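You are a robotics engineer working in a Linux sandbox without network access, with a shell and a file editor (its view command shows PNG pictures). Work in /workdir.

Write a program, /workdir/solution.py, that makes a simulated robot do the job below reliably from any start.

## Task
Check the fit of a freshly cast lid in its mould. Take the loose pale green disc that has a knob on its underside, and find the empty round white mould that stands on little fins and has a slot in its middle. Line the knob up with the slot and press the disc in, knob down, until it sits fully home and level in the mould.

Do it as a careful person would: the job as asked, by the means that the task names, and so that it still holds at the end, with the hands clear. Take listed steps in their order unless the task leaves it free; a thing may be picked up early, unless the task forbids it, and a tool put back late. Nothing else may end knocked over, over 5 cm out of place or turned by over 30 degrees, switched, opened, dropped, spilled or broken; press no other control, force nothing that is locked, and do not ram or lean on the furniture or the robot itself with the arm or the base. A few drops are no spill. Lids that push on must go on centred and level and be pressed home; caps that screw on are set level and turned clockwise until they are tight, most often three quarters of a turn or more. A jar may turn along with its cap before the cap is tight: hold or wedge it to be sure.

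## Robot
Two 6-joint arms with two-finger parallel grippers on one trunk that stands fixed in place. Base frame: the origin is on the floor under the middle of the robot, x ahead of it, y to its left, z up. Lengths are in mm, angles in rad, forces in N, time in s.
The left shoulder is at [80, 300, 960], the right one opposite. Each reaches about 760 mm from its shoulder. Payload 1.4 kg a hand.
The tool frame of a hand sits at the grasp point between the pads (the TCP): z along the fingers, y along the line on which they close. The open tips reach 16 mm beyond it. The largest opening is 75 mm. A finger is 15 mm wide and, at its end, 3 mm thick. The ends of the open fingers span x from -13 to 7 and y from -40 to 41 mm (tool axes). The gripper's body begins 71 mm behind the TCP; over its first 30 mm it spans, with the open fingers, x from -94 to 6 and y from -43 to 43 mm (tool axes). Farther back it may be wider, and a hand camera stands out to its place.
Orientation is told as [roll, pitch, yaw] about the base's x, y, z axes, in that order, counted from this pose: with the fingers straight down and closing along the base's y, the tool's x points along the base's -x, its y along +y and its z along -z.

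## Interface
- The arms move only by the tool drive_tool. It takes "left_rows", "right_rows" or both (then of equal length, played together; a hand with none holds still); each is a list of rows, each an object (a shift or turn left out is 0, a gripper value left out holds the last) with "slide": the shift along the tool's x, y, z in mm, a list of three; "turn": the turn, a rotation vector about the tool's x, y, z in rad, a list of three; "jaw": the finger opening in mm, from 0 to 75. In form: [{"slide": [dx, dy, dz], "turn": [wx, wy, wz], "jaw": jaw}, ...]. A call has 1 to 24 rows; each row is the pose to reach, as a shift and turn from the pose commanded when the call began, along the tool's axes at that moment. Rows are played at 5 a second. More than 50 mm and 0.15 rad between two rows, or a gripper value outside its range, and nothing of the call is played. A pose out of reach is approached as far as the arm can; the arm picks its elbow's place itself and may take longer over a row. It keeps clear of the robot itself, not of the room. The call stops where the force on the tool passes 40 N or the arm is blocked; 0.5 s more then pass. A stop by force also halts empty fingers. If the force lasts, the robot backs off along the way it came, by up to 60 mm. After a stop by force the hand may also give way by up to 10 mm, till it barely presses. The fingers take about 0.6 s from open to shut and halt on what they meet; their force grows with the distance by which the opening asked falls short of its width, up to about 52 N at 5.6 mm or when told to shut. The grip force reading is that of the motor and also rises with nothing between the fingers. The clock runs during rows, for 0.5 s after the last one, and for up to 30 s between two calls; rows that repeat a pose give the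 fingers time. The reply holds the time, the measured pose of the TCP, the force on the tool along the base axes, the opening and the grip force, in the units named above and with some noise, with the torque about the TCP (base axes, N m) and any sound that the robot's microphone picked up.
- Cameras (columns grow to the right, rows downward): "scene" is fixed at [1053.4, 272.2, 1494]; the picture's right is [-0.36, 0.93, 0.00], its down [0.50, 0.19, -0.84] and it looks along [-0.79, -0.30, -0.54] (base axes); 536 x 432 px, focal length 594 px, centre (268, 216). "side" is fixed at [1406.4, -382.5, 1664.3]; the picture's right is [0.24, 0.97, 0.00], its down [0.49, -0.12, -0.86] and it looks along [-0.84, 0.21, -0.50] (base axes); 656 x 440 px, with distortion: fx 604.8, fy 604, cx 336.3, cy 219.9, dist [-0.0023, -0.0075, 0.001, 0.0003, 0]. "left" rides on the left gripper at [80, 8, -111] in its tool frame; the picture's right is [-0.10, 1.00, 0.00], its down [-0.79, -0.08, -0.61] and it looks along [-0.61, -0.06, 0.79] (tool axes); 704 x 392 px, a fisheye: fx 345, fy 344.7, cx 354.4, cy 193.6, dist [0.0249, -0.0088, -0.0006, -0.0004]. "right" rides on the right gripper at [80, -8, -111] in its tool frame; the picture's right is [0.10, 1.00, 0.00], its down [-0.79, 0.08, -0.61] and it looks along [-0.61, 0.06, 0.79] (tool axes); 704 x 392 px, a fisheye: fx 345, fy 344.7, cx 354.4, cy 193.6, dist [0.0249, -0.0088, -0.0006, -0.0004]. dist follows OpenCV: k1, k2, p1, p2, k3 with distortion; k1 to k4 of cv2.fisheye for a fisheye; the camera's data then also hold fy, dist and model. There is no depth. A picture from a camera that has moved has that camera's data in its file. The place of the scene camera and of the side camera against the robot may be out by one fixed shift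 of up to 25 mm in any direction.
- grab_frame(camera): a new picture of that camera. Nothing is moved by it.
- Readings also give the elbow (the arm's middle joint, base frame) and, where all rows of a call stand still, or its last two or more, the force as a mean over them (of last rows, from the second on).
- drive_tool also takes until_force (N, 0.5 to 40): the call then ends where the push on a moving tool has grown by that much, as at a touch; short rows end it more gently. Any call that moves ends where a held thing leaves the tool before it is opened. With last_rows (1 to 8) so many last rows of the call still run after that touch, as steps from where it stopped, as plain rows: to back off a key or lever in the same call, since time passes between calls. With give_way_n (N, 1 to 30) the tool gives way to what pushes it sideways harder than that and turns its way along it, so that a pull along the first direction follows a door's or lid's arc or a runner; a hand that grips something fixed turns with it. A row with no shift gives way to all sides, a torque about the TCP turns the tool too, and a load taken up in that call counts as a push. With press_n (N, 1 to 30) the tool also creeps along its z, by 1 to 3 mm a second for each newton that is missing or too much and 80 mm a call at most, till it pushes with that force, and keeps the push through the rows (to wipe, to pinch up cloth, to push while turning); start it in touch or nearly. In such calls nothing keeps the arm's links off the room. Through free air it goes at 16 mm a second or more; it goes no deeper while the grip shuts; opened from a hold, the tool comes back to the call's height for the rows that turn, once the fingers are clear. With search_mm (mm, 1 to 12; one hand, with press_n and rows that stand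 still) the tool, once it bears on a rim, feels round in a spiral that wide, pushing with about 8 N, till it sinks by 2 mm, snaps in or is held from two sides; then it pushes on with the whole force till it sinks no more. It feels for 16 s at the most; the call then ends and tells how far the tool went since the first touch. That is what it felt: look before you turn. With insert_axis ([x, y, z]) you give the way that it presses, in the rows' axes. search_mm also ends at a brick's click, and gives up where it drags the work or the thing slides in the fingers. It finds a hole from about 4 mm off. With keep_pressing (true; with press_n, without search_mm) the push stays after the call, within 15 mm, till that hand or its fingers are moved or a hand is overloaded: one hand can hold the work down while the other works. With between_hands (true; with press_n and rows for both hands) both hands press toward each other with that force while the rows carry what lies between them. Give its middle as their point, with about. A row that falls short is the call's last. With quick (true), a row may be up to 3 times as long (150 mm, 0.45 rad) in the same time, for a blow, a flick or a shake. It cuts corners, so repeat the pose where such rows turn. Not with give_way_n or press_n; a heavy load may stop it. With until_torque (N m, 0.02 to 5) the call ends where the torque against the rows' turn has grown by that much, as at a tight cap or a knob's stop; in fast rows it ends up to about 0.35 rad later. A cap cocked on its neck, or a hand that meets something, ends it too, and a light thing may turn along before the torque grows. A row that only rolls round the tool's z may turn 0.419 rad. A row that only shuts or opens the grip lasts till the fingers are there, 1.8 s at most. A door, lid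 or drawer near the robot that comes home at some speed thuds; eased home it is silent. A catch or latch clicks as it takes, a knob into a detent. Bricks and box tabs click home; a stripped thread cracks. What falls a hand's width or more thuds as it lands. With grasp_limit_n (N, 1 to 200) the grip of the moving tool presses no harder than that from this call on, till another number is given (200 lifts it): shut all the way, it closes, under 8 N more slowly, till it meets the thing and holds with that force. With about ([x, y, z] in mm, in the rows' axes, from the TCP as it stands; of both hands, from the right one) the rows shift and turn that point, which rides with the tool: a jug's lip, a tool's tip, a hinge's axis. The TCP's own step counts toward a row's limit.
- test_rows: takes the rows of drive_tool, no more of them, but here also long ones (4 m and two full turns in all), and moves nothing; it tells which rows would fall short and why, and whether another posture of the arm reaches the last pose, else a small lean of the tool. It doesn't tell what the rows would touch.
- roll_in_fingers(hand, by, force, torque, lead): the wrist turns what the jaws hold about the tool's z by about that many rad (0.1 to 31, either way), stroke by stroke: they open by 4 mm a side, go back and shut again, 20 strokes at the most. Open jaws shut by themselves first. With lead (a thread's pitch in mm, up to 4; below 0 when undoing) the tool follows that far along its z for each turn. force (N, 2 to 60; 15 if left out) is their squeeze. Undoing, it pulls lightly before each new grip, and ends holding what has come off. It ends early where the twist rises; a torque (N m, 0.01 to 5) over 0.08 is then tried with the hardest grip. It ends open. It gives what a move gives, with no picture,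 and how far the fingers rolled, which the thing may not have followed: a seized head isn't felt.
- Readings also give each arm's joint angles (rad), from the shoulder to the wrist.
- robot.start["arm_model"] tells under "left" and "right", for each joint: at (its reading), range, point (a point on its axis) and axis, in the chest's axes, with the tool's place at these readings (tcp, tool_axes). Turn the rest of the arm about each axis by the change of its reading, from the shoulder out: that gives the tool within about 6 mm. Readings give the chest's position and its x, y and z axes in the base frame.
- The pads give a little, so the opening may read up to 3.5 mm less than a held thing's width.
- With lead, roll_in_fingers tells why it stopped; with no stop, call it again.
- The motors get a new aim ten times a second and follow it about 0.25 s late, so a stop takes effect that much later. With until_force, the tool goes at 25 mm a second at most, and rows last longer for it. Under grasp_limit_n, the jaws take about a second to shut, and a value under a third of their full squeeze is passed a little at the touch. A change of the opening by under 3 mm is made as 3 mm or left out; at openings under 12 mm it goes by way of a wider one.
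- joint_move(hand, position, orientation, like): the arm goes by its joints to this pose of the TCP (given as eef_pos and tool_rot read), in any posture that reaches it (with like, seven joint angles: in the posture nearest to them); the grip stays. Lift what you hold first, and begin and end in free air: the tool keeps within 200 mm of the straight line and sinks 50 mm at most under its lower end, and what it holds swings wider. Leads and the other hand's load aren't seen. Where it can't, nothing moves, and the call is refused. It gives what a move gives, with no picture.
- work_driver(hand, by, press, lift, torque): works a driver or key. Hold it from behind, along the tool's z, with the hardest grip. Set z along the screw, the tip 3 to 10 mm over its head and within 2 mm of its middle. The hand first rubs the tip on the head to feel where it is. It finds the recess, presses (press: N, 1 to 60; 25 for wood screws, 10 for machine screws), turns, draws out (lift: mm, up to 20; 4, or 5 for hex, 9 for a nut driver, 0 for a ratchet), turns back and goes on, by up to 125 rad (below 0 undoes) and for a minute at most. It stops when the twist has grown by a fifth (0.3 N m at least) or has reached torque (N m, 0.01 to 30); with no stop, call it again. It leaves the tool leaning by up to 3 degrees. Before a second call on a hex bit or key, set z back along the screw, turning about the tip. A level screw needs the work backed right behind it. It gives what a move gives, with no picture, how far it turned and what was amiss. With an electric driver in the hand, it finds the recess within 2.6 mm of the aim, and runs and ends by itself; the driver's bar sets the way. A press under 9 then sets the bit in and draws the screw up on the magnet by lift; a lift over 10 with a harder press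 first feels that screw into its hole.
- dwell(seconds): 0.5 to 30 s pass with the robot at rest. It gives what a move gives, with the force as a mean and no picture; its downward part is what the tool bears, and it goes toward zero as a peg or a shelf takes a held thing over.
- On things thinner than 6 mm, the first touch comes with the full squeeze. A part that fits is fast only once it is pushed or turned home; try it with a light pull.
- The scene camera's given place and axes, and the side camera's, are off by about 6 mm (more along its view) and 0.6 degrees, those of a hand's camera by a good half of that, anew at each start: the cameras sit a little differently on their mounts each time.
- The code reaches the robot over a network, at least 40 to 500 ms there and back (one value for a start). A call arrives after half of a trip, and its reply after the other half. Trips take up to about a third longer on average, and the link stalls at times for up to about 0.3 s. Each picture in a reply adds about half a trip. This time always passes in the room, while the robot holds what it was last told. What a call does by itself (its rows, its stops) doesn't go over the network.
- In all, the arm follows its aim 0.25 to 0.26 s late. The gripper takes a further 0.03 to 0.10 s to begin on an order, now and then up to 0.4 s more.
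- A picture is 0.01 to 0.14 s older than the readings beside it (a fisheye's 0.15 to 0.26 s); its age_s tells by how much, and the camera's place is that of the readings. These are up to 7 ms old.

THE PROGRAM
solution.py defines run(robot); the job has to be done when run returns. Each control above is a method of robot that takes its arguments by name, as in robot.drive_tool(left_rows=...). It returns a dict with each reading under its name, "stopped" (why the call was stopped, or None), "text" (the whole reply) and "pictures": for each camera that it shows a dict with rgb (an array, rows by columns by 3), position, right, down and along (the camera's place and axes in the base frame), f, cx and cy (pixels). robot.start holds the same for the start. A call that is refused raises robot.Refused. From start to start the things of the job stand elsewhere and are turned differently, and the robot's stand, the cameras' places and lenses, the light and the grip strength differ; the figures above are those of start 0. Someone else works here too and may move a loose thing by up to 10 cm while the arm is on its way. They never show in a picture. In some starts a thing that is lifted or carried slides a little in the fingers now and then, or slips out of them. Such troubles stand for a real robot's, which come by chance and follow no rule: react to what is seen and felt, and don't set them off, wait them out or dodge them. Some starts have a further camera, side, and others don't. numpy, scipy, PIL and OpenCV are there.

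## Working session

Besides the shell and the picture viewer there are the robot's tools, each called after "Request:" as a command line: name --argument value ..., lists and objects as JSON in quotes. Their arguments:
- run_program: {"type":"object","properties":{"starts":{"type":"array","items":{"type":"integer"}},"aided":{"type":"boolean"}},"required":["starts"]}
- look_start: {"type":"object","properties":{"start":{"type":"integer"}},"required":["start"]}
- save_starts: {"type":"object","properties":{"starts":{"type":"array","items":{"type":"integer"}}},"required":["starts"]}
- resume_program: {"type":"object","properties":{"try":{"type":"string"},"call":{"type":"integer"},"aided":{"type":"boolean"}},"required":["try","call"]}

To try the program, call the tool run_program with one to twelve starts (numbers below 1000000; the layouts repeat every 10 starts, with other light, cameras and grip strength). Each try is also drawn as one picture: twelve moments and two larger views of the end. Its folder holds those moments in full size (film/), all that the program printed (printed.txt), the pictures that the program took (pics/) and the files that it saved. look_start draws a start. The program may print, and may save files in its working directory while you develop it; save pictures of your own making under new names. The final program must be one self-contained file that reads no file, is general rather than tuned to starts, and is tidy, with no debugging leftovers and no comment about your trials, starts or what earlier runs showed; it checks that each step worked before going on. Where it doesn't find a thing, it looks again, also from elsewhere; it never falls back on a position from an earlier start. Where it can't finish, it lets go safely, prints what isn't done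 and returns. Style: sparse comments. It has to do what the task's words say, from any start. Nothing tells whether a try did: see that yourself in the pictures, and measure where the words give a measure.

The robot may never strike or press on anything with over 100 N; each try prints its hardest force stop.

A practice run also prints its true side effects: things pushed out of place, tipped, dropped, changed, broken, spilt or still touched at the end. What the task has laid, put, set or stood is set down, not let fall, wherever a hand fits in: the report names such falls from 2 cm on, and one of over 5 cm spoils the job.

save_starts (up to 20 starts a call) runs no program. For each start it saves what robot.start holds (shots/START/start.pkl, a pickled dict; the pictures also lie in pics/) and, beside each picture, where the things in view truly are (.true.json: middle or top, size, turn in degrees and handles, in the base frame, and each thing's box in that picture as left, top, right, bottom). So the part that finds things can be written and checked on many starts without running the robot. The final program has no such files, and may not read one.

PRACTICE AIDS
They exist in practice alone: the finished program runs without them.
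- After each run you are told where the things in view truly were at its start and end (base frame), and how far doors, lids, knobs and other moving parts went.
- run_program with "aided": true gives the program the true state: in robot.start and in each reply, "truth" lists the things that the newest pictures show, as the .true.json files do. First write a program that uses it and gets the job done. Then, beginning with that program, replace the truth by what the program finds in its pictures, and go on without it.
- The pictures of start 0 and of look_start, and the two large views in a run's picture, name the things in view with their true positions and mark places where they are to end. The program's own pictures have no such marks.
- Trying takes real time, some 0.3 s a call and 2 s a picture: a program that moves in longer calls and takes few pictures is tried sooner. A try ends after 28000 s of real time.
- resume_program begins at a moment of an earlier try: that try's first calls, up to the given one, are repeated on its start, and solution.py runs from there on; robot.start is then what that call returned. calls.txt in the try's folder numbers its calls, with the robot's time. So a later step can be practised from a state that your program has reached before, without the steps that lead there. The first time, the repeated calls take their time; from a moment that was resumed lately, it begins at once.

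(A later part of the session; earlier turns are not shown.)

Request:
run_program --starts '[200,201,202,203,204,205,206,207,208,209]'

```text
start 200: the program ran to its end; ended at 155 s after 66 calls; force stops 0; side effects: none; picture: runs/023_start200/film.png
truly, at the start (base frame, mm): knobbed disc casting middle [475.0, -160.0, 913.0], turned 179.0 degrees; mould knob small top [546.0, 5.0, 930.0], turned 124.0 degrees; ink pad middle [649.0, 305.0, 907.0], turned -90.0 degrees; mould drawer middle [553.0, 190.0, 775.0], slid to 0.0 (shut 0.0, open 360.0); thank-you card middle [655.0, 175.0, 900.0], turned -96.0 degrees; small finned lid mould middle [546.0, 5.0, 917.0], turned 124.0 degrees; gift box lid middle [675.0, 460.0, 910.0], turned -87.0 degrees; finishing drawer middle [553.0, -390.0, 775.0], slid to 0.0 (shut 0.0, open 360.0); ink pad lid middle [722.0, 305.0, 903.0], turned to 180.0 degrees (shut 0.0, open 180.0)
truly, at the end (base frame, mm): knobbed disc casting middle [546.0, 5.0, 922.0], turned 125.0 degrees; mould knob small top [546.0, 5.0, 930.0], turned 124.0 degrees; mould drawer middle [553.0, 190.0, 775.0], slid to 0.0 (shut 0.0, open 360.0); ink pad middle [649.0, 305.0, 907.0], turned -90.0 degrees; finishing drawer middle [553.0, -390.0, 775.0], slid to 0.0 (shut 0.0, open 360.0); small finned lid mould middle [546.0, 5.0, 917.0], turned 124.0 degrees; thank-you card middle [655.0, 175.0, 900.0], turned -96.0 degrees
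truly, parts that move: mould drawer slides from 0 (shut) to 360 (open) mm: 0 at the start, 0 to 0 on the way, 0 at the end; finishing drawer slides from 0 (shut) to 360 (open) mm: 0 at the start, 0 to 0 on the way, 0 at the end; ink pad lid turns from 0 (shut) to 180 (open) degrees: 180 at the start, 180 to 180 on the way, 180 at the end; large candle wick turns from -85 (shut) to 68 (open) degrees: 0 at the start, 0 to 0 on the way, 0 at the end; first pin of the small stand slides from -10 (shut) to 15 (open) mm: 0 at the start, 0 to 0 on the way, 0 at the end
The disc sits home and level in the mould.

start 201: the program ran to its end; ended at 190 s after 88 calls; force stops 0; side effects: none; picture: runs/023_start201/film.png
truly, at the start (base frame, mm): knobbed disc casting middle [636.0, -148.0, 913.0], turned -138.0 degrees; mould knob small top [552.0, 138.0, 930.0], turned 171.0 degrees; small finned lid mould middle [552.0, 138.0, 917.0], turned 171.0 degrees; mould drawer middle [553.0, 290.0, 775.0], slid to 0.0 (shut 0.0, open 360.0); thank-you card middle [655.0, 275.0, 900.0], turned -96.0 degrees; ink pad middle [649.0, 405.0, 907.0], turned -90.0 degrees; vibrator switch middle [625.0, -570.0, 929.0], turned to -0.0 degrees (shut 0.0, open 50.0); vibration dial middle [627.0, -622.0, 934.0], turned to 0.0 degrees (shut 0.0, open 120.0); finishing drawer middle [553.0, -290.0, 775.0], slid to 0.0 (shut 0.0, open 360.0); ink pad lid middle [722.0, 405.0, 903.0], turned to 180.0 degrees (shut 0.0, open 180.0)
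truly, at the end (base frame, mm): knobbed disc casting middle [552.0, 138.0, 922.0], turned 173.0 degrees; mould knob small top [552.0, 138.0, 930.0], turned 171.0 degrees; small finned lid mould middle [552.0, 138.0, 917.0], turned 171.0 degrees; mould drawer middle [553.0, 290.0, 775.0], slid to 0.0 (shut 0.0, open 360.0); finishing drawer middle [553.0, -290.0, 775.0], slid to 0.0 (shut 0.0, open 360.0); thank-you card middle [655.0, 275.0, 900.0], turned -96.0 degrees; ink pad middle [649.0, 405.0, 907.0], turned -90.0 degrees
truly, parts that move: mould drawer slides from 0 (shut) to 360 (open) mm: 0 at the start, 0 to 0 on the way, 0 at the end; vibrator switch turns from 0 (shut) to 50 (open) degrees: -0 at the start, -0 to -0 on the way, -0 at the end; vibration dial turns from 0 (shut) to 120 (open) degrees: 0 at the start, 0 to 0 on the way, 0 at the end; finishing drawer slides from 0 (shut) to 360 (open) mm: 0 at the start, 0 to 0 on the way, 0 at the end; ink pad lid turns from 0 (shut) to 180 (open) degrees: 180 at the start, 180 to 180 on the way, 180 at the end; vibrating plate slides from -2 (shut) to 5 (open) mm: 0 at the start, 0 to 0 on the way, 0 at the end; small candle wick turns from -85 (shut) to 68 (open) degrees: 0 at the start, 0 to 0 on the way, 0 at the end
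The disc sits home and level in the mould.

start 202: the program ran to its end; ended at 138 s after 62 calls; force stops 0; side effects: none; picture: runs/023_start202/film.png
truly, at the start (base frame, mm): knobbed disc casting middle [587.0, -129.0, 913.0], turned -143.0 degrees; mould knob small top [583.0, 43.0, 930.0], turned -64.0 degrees; vibrator switch middle [625.0, -570.0, 929.0], turned to -0.0 degrees (shut 0.0, open 50.0); ink pad middle [649.0, 405.0, 907.0], turned -90.0 degrees; vibration dial middle [627.0, -622.0, 934.0], turned to 0.0 degrees (shut 0.0, open 120.0); mould drawer middle [553.0, 290.0, 775.0], slid to 0.0 (shut 0.0, open 360.0)
truly, at the end (base frame, mm): knobbed disc casting middle [583.0, 43.0, 922.0], turned -64.0 degrees; mould knob small top [583.0, 43.0, 930.0], turned -64.0 degrees; mould drawer middle [553.0, 290.0, 775.0], slid to 0.0 (shut 0.0, open 360.0); finishing drawer middle [553.0, -290.0, 775.0], slid to 0.0 (shut 0.0, open 360.0); thank-you card middle [655.0, 275.0, 900.0], turned -96.0 degrees; ink pad middle [649.0, 405.0, 907.0], turned -90.0 degrees; small finned lid mould middle [583.0, 43.0, 917.0], turned -64.0 degrees
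truly, parts that move: vibrator switch turns from 0 (shut) to 50 (open) degrees: -0 at the start, -0 to -0 on the way, -0 at the end; vibration dial turns from 0 (shut) to 120 (open) degrees: 0 at the start, 0 to 0 on the way, 0 at the end; mould drawer slides from 0 (shut) to 360 (open) mm: 0 at the start, 0 to 0 on the way, 0 at the end; finishing drawer slides from 0 (shut) to 360 (open) mm: 0 at the start, 0 to 0 on the way, 0 at the end; small candle wick turns from -85 (shut) to 68 (open) degrees: 0 at the start, 0 to 0 on the way, 0 at the end; ink pad lid turns from 0 (shut) to 180 (open) degrees: 180 at the start, 180 to 180 on the way, 180 at the end; vibrating plate slides from -2 (shut) to 5 (open) mm: 0 at the start, 0 to 0 on the way, 0 at the end; large candle wick turns from -85 (shut) to 68 (open) degrees: 0 at the start, 0 to 0 on the way, 0 at the end
The disc sits home and level in the mould.

start 203: the program ran to its end; ended at 363 s after 149 calls; force stops 0; side effects: none; picture: runs/023_start203/film.png
truly, at the start (base frame, mm): knobbed disc casting middle [561.0, -104.0, 913.0], turned -34.0 degrees; mould knob small top [677.0, 41.0, 930.0], turned -175.0 degrees; finishing drawer middle [703.0, -390.0, 775.0], slid to 0.0 (shut 0.0, open 360.0); mould drawer middle [703.0, 190.0, 775.0], slid to 0.0 (shut 0.0, open 360.0); small finned lid mould middle [677.0, 41.0, 917.0], turned -175.0 degrees; ink pad middle [799.0, 305.0, 907.0], turned -90.0 degrees; thank-you card middle [805.0, 175.0, 900.0], turned -96.0 degrees
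truly, at the end (base frame, mm): knobbed disc casting middle [674.0, 45.0, 922.0], turned 1.0 degrees; mould knob small top [674.0, 44.0, 930.0], turned -177.0 degrees
truly, parts that move: finishing drawer slides from 0 (shut) to 360 (open) mm: 0 at the start, 0 to 0 on the way, 0 at the end; mould drawer slides from 0 (shut) to 360 (open) mm: 0 at the start, 0 to 0 on the way, 0 at the end; ink pad lid turns from 0 (shut) to 180 (open) degrees: 180 at the start, 180 to 180 on the way, 180 at the end; small stand spiral plate turns from -25 (shut) to 40 (open) degrees: 0 at the start, 0 to 0 on the way, 0 at the end; large candle wick turns from -85 (shut) to 68 (open) degrees: 0 at the start, 0 to 0 on the way, 0 at the end
The disc sits home and level in the mould.

start 204: the program ran to its end; ended at 179 s after 75 calls; force stops 0; side effects: none; picture: runs/023_start204/film.png
truly, at the start (base frame, mm): knobbed disc casting middle [544.0, -61.0, 913.0], turned -62.0 degrees; mould knob small top [593.0, 141.0, 930.0], turned -90.0 degrees; small finned lid mould middle [593.0, 141.0, 917.0], turned -90.0 degrees; mould drawer middle [553.0, 290.0, 775.0], slid to 0.0 (shut 0.0, open 360.0); thank-you card middle [655.0, 275.0, 900.0], turned -96.0 degrees; ink pad middle [649.0, 405.0, 907.0], turned -90.0 degrees; vibrator switch middle [625.0, -570.0, 929.0], turned to -0.0 degrees (shut 0.0, open 50.0); vibration dial middle [627.0, -622.0, 934.0], turned to 0.0 degrees (shut 0.0, open 120.0); finishing drawer middle [553.0, -290.0, 775.0], slid to 0.0 (shut 0.0, open 360.0); ink pad lid middle [722.0, 405.0, 903.0], turned to 180.0 degrees (shut 0.0, open 180.0)
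truly, at the end (base frame, mm): knobbed disc casting middle [593.0, 141.0, 922.0], turned -89.0 degrees; mould knob small top [593.0, 141.0, 930.0], turned -90.0 degrees; finishing drawer middle [553.0, -290.0, 775.0], slid to 0.0 (shut 0.0, open 360.0); small finned lid mould middle [593.0, 141.0, 917.0], turned -90.0 degrees; mould drawer middle [553.0, 290.0, 775.0], slid to 0.0 (shut 0.0, open 360.0); thank-you card middle [655.0, 275.0, 900.0], turned -96.0 degrees; ink pad middle [649.0, 405.0, 907.0], turned -90.0 degrees
truly, parts that move: mould drawer slides from 0 (shut) to 360 (open) mm: 0 at the start, 0 to 0 on the way, 0 at the end; vibrator switch turns from 0 (shut) to 50 (open) degrees: -0 at the start, -0 to -0 on the way, -0 at the end; vibration dial turns from 0 (shut) to 120 (open) degrees: 0 at the start, 0 to 0 on the way, 0 at the end; finishing drawer slides from 0 (shut) to 360 (open) mm: 0 at the start, 0 to 0 on the way, 0 at the end; ink pad lid turns from 0 (shut) to 180 (open) degrees: 180 at the start, 180 to 180 on the way, 180 at the end; small candle wick turns from -85 (shut) to 68 (open) degrees: 0 at the start, 0 to 0 on the way, 0 at the end; first pin of the small stand slides from -10 (shut) to 15 (open) mm: 0 at the start, 0 to 0 on the way, 0 at the end; fourth pin of the small stand slides from -10 (shut) to 15 (open) mm: 0 at the start, 0 to 0 on the way, 0 at the end
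The disc sits home and level in the mould.

start 205: the program ran to its end; ended at 220 s after 93 calls; force stops 0; side effects: none; picture: runs/023_start205/film.png
truly, at the start (base frame, mm): knobbed disc casting middle [559.0, -280.0, 913.0], turned 172.0 degrees; mould knob small top [582.0, 148.0, 930.0], turned -22.0 degrees; finishing drawer middle [603.0, -340.0, 775.0], slid to 0.0 (shut 0.0, open 360.0); small finned lid mould middle [582.0, 148.0, 917.0], turned -22.0 degrees; mould drawer middle [603.0, 240.0, 775.0], slid to 0.0 (shut 0.0, open 360.0); ink pad middle [699.0, 355.0, 907.0], turned -90.0 degrees; thank-you card middle [705.0, 225.0, 900.0], turned -96.0 degrees
truly, at the end (base frame, mm): knobbed disc casting middle [582.0, 148.0, 922.0], turned -23.0 degrees; mould knob small top [582.0, 148.0, 930.0], turned -22.0 degrees; small finned lid mould middle [582.0, 148.0, 917.0], turned -22.0 degrees; finishing drawer middle [603.0, -340.0, 775.0], slid to 0.0 (shut 0.0, open 360.0); mould drawer middle [603.0, 240.0, 775.0], slid to 0.0 (shut 0.0, open 360.0)
truly, parts that move: finishing drawer slides from 0 (shut) to 360 (open) mm: 0 at the start, 0 to 0 on the way, 0 at the end; mould drawer slides from 0 (shut) to 360 (open) mm: 0 at the start, 0 to 0 on the way, 0 at the end; ink pad lid turns from 0 (shut) to 180 (open) degrees: 180 at the start, 180 to 180 on the way, 180 at the end; vibrator switch turns from 0 (shut) to 50 (open) degrees: -0 at the start, -0 to -0 on the way, -0 at the end; vibrating plate slides from -2 (shut) to 5 (open) mm: 0 at the start, 0 to 0 on the way, 0 at the end; vibration dial turns from 0 (shut) to 120 (open) degrees: 0 at the start, 0 to 0 on the way, 0 at the end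; large candle wick turns from -85 (shut) to 68 (open) degrees: 0 at the start, 0 to 0 on the way, 0 at the end; small stand spiral plate turns from -25 (shut) to 40 (open) degrees: 0 at the start, 0 to 0 on the way, 0 at the end
The disc sits home and level in the mould.

start 206: the program ran to its end; ended at 195 s after 82 calls; force stops 0; side effects: none; picture: runs/023_start206/film.png
truly, at the start (base frame, mm): knobbed disc casting middle [498.0, -103.0, 913.0], turned -79.0 degrees; mould knob small top [598.0, 243.0, 930.0], turned -132.0 degrees; small finned lid mould middle [598.0, 243.0, 917.0], turned -132.0 degrees; mould drawer middle [603.0, 390.0, 775.0], slid to 0.0 (shut 0.0, open 360.0); finishing drawer middle [603.0, -190.0, 775.0], slid to 0.0 (shut 0.0, open 360.0); vibrator switch middle [675.0, -470.0, 929.0], turned to -0.0 degrees (shut 0.0, open 50.0); thank-you card middle [705.0, 375.0, 900.0], turned -96.0 degrees; vibration dial middle [677.0, -522.0, 934.0], turned to 0.0 degrees (shut 0.0, open 120.0); ink pad middle [699.0, 505.0, 907.0], turned -90.0 degrees
truly, at the end (base frame, mm): knobbed disc casting middle [596.0, 241.0, 922.0], turned 44.0 degrees; mould knob small top [596.0, 242.0, 930.0], turned -135.0 degrees; small finned lid mould middle [596.0, 242.0, 917.0], turned -135.0 degrees; finishing drawer middle [603.0, -190.0, 775.0], slid to 0.0 (shut 0.0, open 360.0); mould drawer middle [603.0, 390.0, 775.0], slid to 0.0 (shut 0.0, open 360.0); vibrator switch middle [675.0, -470.0, 929.0], turned to -0.0 degrees (shut 0.0, open 50.0)
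truly, parts that move: mould drawer slides from 0 (shut) to 360 (open) mm: 0 at the start, 0 to 0 on the way, 0 at the end; finishing drawer slides from 0 (shut) to 360 (open) mm: 0 at the start, 0 to 0 on the way, 0 at the end; vibrator switch turns from 0 (shut) to 50 (open) degrees: -0 at the start, -0 to -0 on the way, -0 at the end; vibration dial turns from 0 (shut) to 120 (open) degrees: 0 at the start, 0 to 0 on the way, 0 at the end; ink pad lid turns from 0 (shut) to 180 (open) degrees: 180 at the start, 180 to 180 on the way, 180 at the end; vibrating plate slides from -2 (shut) to 5 (open) mm: 0 at the start, 0 to 0 on the way, 0 at the end
The disc sits home and level in the mould.

start 207: the program ran to its end; ended at 286 s after 137 calls; force stops 0; side effects: none; picture: runs/023_start207/film.png
truly, at the start (base frame, mm): knobbed disc casting middle [604.0, -153.0, 913.0], turned -155.0 degrees; mould knob small top [604.0, 35.0, 930.0], turned 145.0 degrees; finishing drawer middle [603.0, -340.0, 775.0], slid to 0.0 (shut 0.0, open 360.0); mould drawer middle [603.0, 240.0, 775.0], slid to 0.0 (shut 0.0, open 360.0); ink pad middle [699.0, 355.0, 907.0], turned -90.0 degrees; small finned lid mould middle [604.0, 35.0, 917.0], turned 145.0 degrees; thank-you card middle [705.0, 225.0, 900.0], turned -96.0 degrees
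truly, at the end (base frame, mm): knobbed disc casting middle [603.0, 35.0, 922.0], turned 145.0 degrees; mould knob small top [604.0, 35.0, 930.0], turned 145.0 degrees; finishing drawer middle [603.0, -340.0, 775.0], slid to 0.0 (shut 0.0, open 360.0); mould drawer middle [603.0, 240.0, 775.0], slid to 0.0 (shut 0.0, open 360.0); small finned lid mould middle [604.0, 35.0, 917.0], turned 145.0 degrees
truly, parts that move: finishing drawer slides from 0 (shut) to 360 (open) mm: 0 at the start, 0 to 0 on the way, 0 at the end; mould drawer slides from 0 (shut) to 360 (open) mm: 0 at the start, 0 to 0 on the way, 0 at the end; ink pad lid turns from 0 (shut) to 180 (open) degrees: 180 at the start, 180 to 180 on the way, 180 at the end; first pin of the small stand slides from -10 (shut) to 15 (open) mm: 0 at the start, 0 to 0 on the way, 0 at the end; fourth pin of the small stand slides from -10 (shut) to 15 (open) mm: 0 at the start, 0 to 0 on the way, 0 at the end; vibrator switch turns from 0 (shut) to 50 (open) degrees: -0 at the start, -0 to -0 on the way, -0 at the end; vibrating plate slides from -2 (shut) to 5 (open) mm: 0 at the start, 0 to 0 on the way, 0 at the end; vibration dial turns from 0 (shut) to 120 (open) degrees: 0 at the start, 0 to 0 on the way, 0 at the end
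The disc sits home and level in the mould.

start 208: the program ran to its end; ended at 168 s after 77 calls; force stops 0; side effects: none; picture: runs/023_start208/film.png
truly, at the start (base frame, mm): knobbed disc casting middle [481.0, -140.0, 913.0], turned 106.0 degrees; mould knob small top [444.0, 51.0, 930.0], turned 73.0 degrees; small finned lid mould middle [444.0, 51.0, 917.0], turned 73.0 degrees; mould drawer middle [553.0, 240.0, 775.0], slid to 0.0 (shut 0.0, open 360.0); ink pad middle [649.0, 355.0, 907.0], turned -90.0 degrees; thank-you card middle [655.0, 225.0, 900.0], turned -96.0 degrees; ink pad lid middle [722.0, 355.0, 903.0], turned to 180.0 degrees (shut 0.0, open 180.0); finishing drawer middle [553.0, -340.0, 775.0], slid to 0.0 (shut 0.0, open 360.0); gift box lid middle [675.0, 510.0, 910.0], turned -87.0 degrees; vibrator switch middle [625.0, -620.0, 929.0], turned to -0.0 degrees (shut 0.0, open 50.0)
truly, at the end (base frame, mm): knobbed disc casting middle [444.0, 51.0, 922.0], turned 73.0 degrees; mould knob small top [444.0, 51.0, 930.0], turned 73.0 degrees; small finned lid mould middle [444.0, 51.0, 917.0], turned 73.0 degrees; mould drawer middle [553.0, 240.0, 775.0], slid to 0.0 (shut 0.0, open 360.0); finishing drawer middle [553.0, -340.0, 775.0], slid to 0.0 (shut 0.0, open 360.0); ink pad middle [649.0, 355.0, 907.0], turned -90.0 degrees; thank-you card middle [655.0, 225.0, 900.0], turned -96.0 degrees
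truly, parts that move: mould drawer slides from 0 (shut) to 360 (open) mm: 0 at the start, 0 to 0 on the way, 0 at the end; ink pad lid turns from 0 (shut) to 180 (open) degrees: 180 at the start, 180 to 180 on the way, 180 at the end; finishing drawer slides from 0 (shut) to 360 (open) mm: 0 at the start, 0 to 0 on the way, 0 at the end; vibrator switch turns from 0 (shut) to 50 (open) degrees: -0 at the start, -0 to -0 on the way, -0 at the end
The disc sits home and level in the mould.

start 209: the program ran to its end; ended at 511 s after 181 calls; force stops 0; side effects: none; picture: runs/023_start209/film.png
truly, at the start (base frame, mm): knobbed disc casting middle [553.0, -107.0, 913.0], turned 77.0 degrees; mould knob small top [728.0, 65.0, 930.0], turned 82.0 degrees; finishing drawer middle [703.0, -390.0, 775.0], slid to 0.0 (shut 0.0, open 360.0); mould drawer middle [703.0, 190.0, 775.0], slid to 0.0 (shut 0.0, open 360.0); ink pad middle [799.0, 305.0, 907.0], turned -90.0 degrees; small finned lid mould middle [728.0, 65.0, 917.0], turned 82.0 degrees; thank-you card middle [805.0, 175.0, 900.0], turned -96.0 degrees
truly, at the end (base frame, mm): knobbed disc casting middle [725.0, 70.0, 922.0], turned 81.0 degrees; mould knob small top [725.0, 69.0, 930.0], turned 82.0 degrees
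truly, parts that move: finishing drawer slides from 0 (shut) to 360 (open) mm: 0 at the start, 0 to 0 on the way, 0 at the end; mould drawer slides from 0 (shut) to 360 (open) mm: 0 at the start, 0 to 0 on the way, 0 at the end; ink pad lid turns from 0 (shut) to 180 (open) degrees: 180 at the start, 180 to 180 on the way, 180 at the end; small stand spiral plate turns from -25 (shut) to 40 (open) degrees: 0 at the start, 0 to 0 on the way, 0 at the end
The disc sits home and level in the mould.
```

```bash
cd /workdir; ls runs/023_start207 runs/023_start207/pics | head -20; head -12 runs/023_start207/calls.txt | cut -c1-200; cat > last.py <<'E'
import glob,sys,cv2,numpy as np
ims=[]
for d in sorted(glob.glob(f'runs/{sys.argv[1]}*')):
    f=sorted(glob.glob(d+'/pics/*left.*')+glob.glob(d+'/pics/*right.*'));f=[x for x in f if not x.endswith('json')]
    im=cv2.imread(f[-1])[::-1,::-1][190:350,232:472]
    im=cv2.resize(im,None,fx=1.4,fy=1.4,interpolation=cv2.INTER_CUBIC);cv2.putText(im,d.split('start')[1],(4,18),0,.6,(255,0,255),2);ims.append(im)
ims+=[ims[0]*0]*(-len(ims)%4)
cv2.imwrite('v/a.png',np.vstack([np.hstack(ims[i:i+4]) for i in range(0,len(ims),4)]))
E
python3 last.py 023
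```

```text
runs/023_start207:
calls.txt
film
film.png
pics
printed.txt
solution.py

runs/023_start207/pics:
000_left.json
000_left.png
000_right.json
000_right.png
000_scene.json
000_scene.png
000_side.json
000_side.png
001_left.json
001_left.png
002_right.json
1 0.2 s grab_frame
2 0.5 s grab_frame
3 3.4 s drive_tool
4 6.1 s drive_tool
5 6.3 s grab_frame
6 6.6 s grab_frame
7 15.5 s drive_tool
8 16.7 s drive_tool
9 16.9 s grab_frame
10 23.7 s drive_tool
11 24.8 s drive_tool
12 24.9 s grab_frame
```

View /workdir/v/a.png

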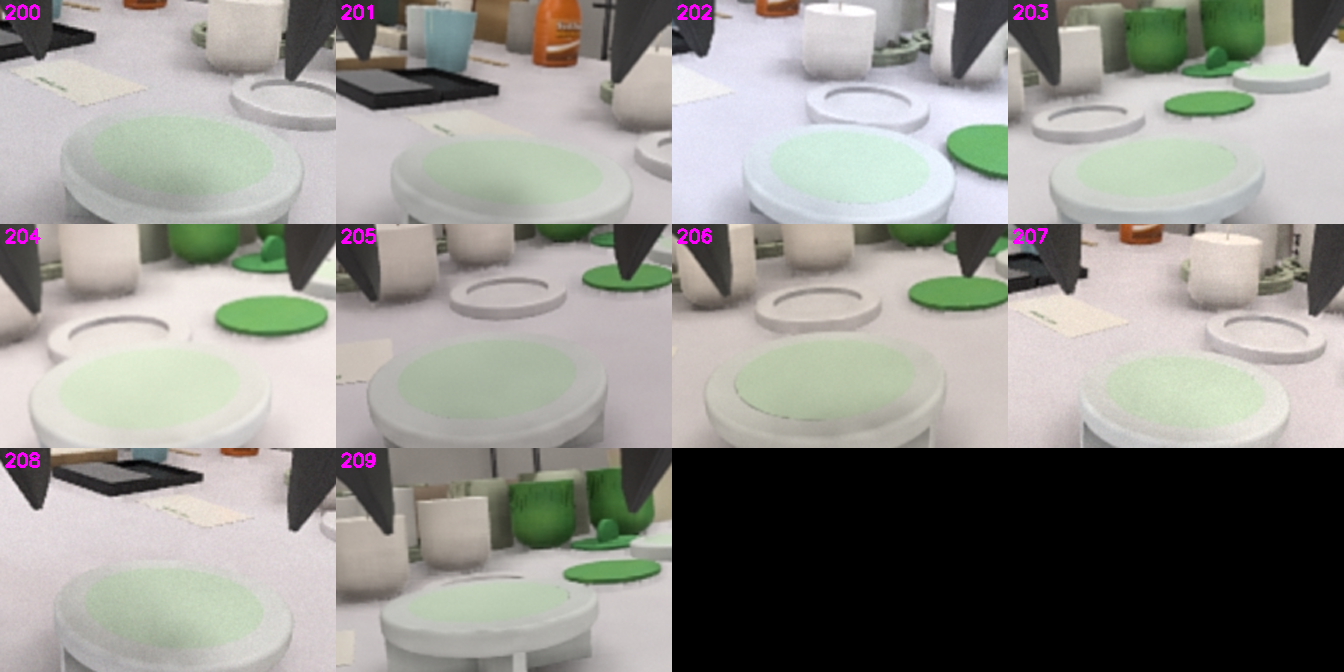

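```bash
cd /workdir; cat > strip.py <<'E'
import glob,sys,cv2,numpy as np
d=glob.glob(f'runs/{sys.argv[1]}*')[0]
f=[x for x in sorted(glob.glob(d+'/pics/*left.png')+glob.glob(d+'/pics/*right.png'))][4:]
ims=[]
for x in f:
    im=cv2.imread(x)[::-1,::-1][170:380,212:492];im=cv2.resize(im,(168,126),interpolation=cv2.INTER_AREA)
    cv2.putText(im,x.split('/')[-1][:5],(2,12),0,.4,(255,0,255),1);ims.append(im)
ims+=[ims[0]*0]*(-len(ims)%10)
cv2.imwrite(sys.argv[2],np.vstack([np.hstack(ims[i:i+10]) for i in range(0,len(ims),10)]))
E
python3 strip.py 023_start207 v/b.png; python3 strip.py 023_start209 v/c.png
python3 - <<'E'
import glob,cv2,numpy as np
f=sorted(glob.glob('/workdir/runs/023_start206/pics/*left.png'))[-3:]
cv2.imwrite('/workdir/v/a.png',np.hstack([cv2.resize(cv2.imread(x)[::-1,::-1][225:392,212:492],None,fx=2,fy=2,interpolation=cv2.INTER_CUBIC) for x in f]))
E
```

```text
(no output)
```

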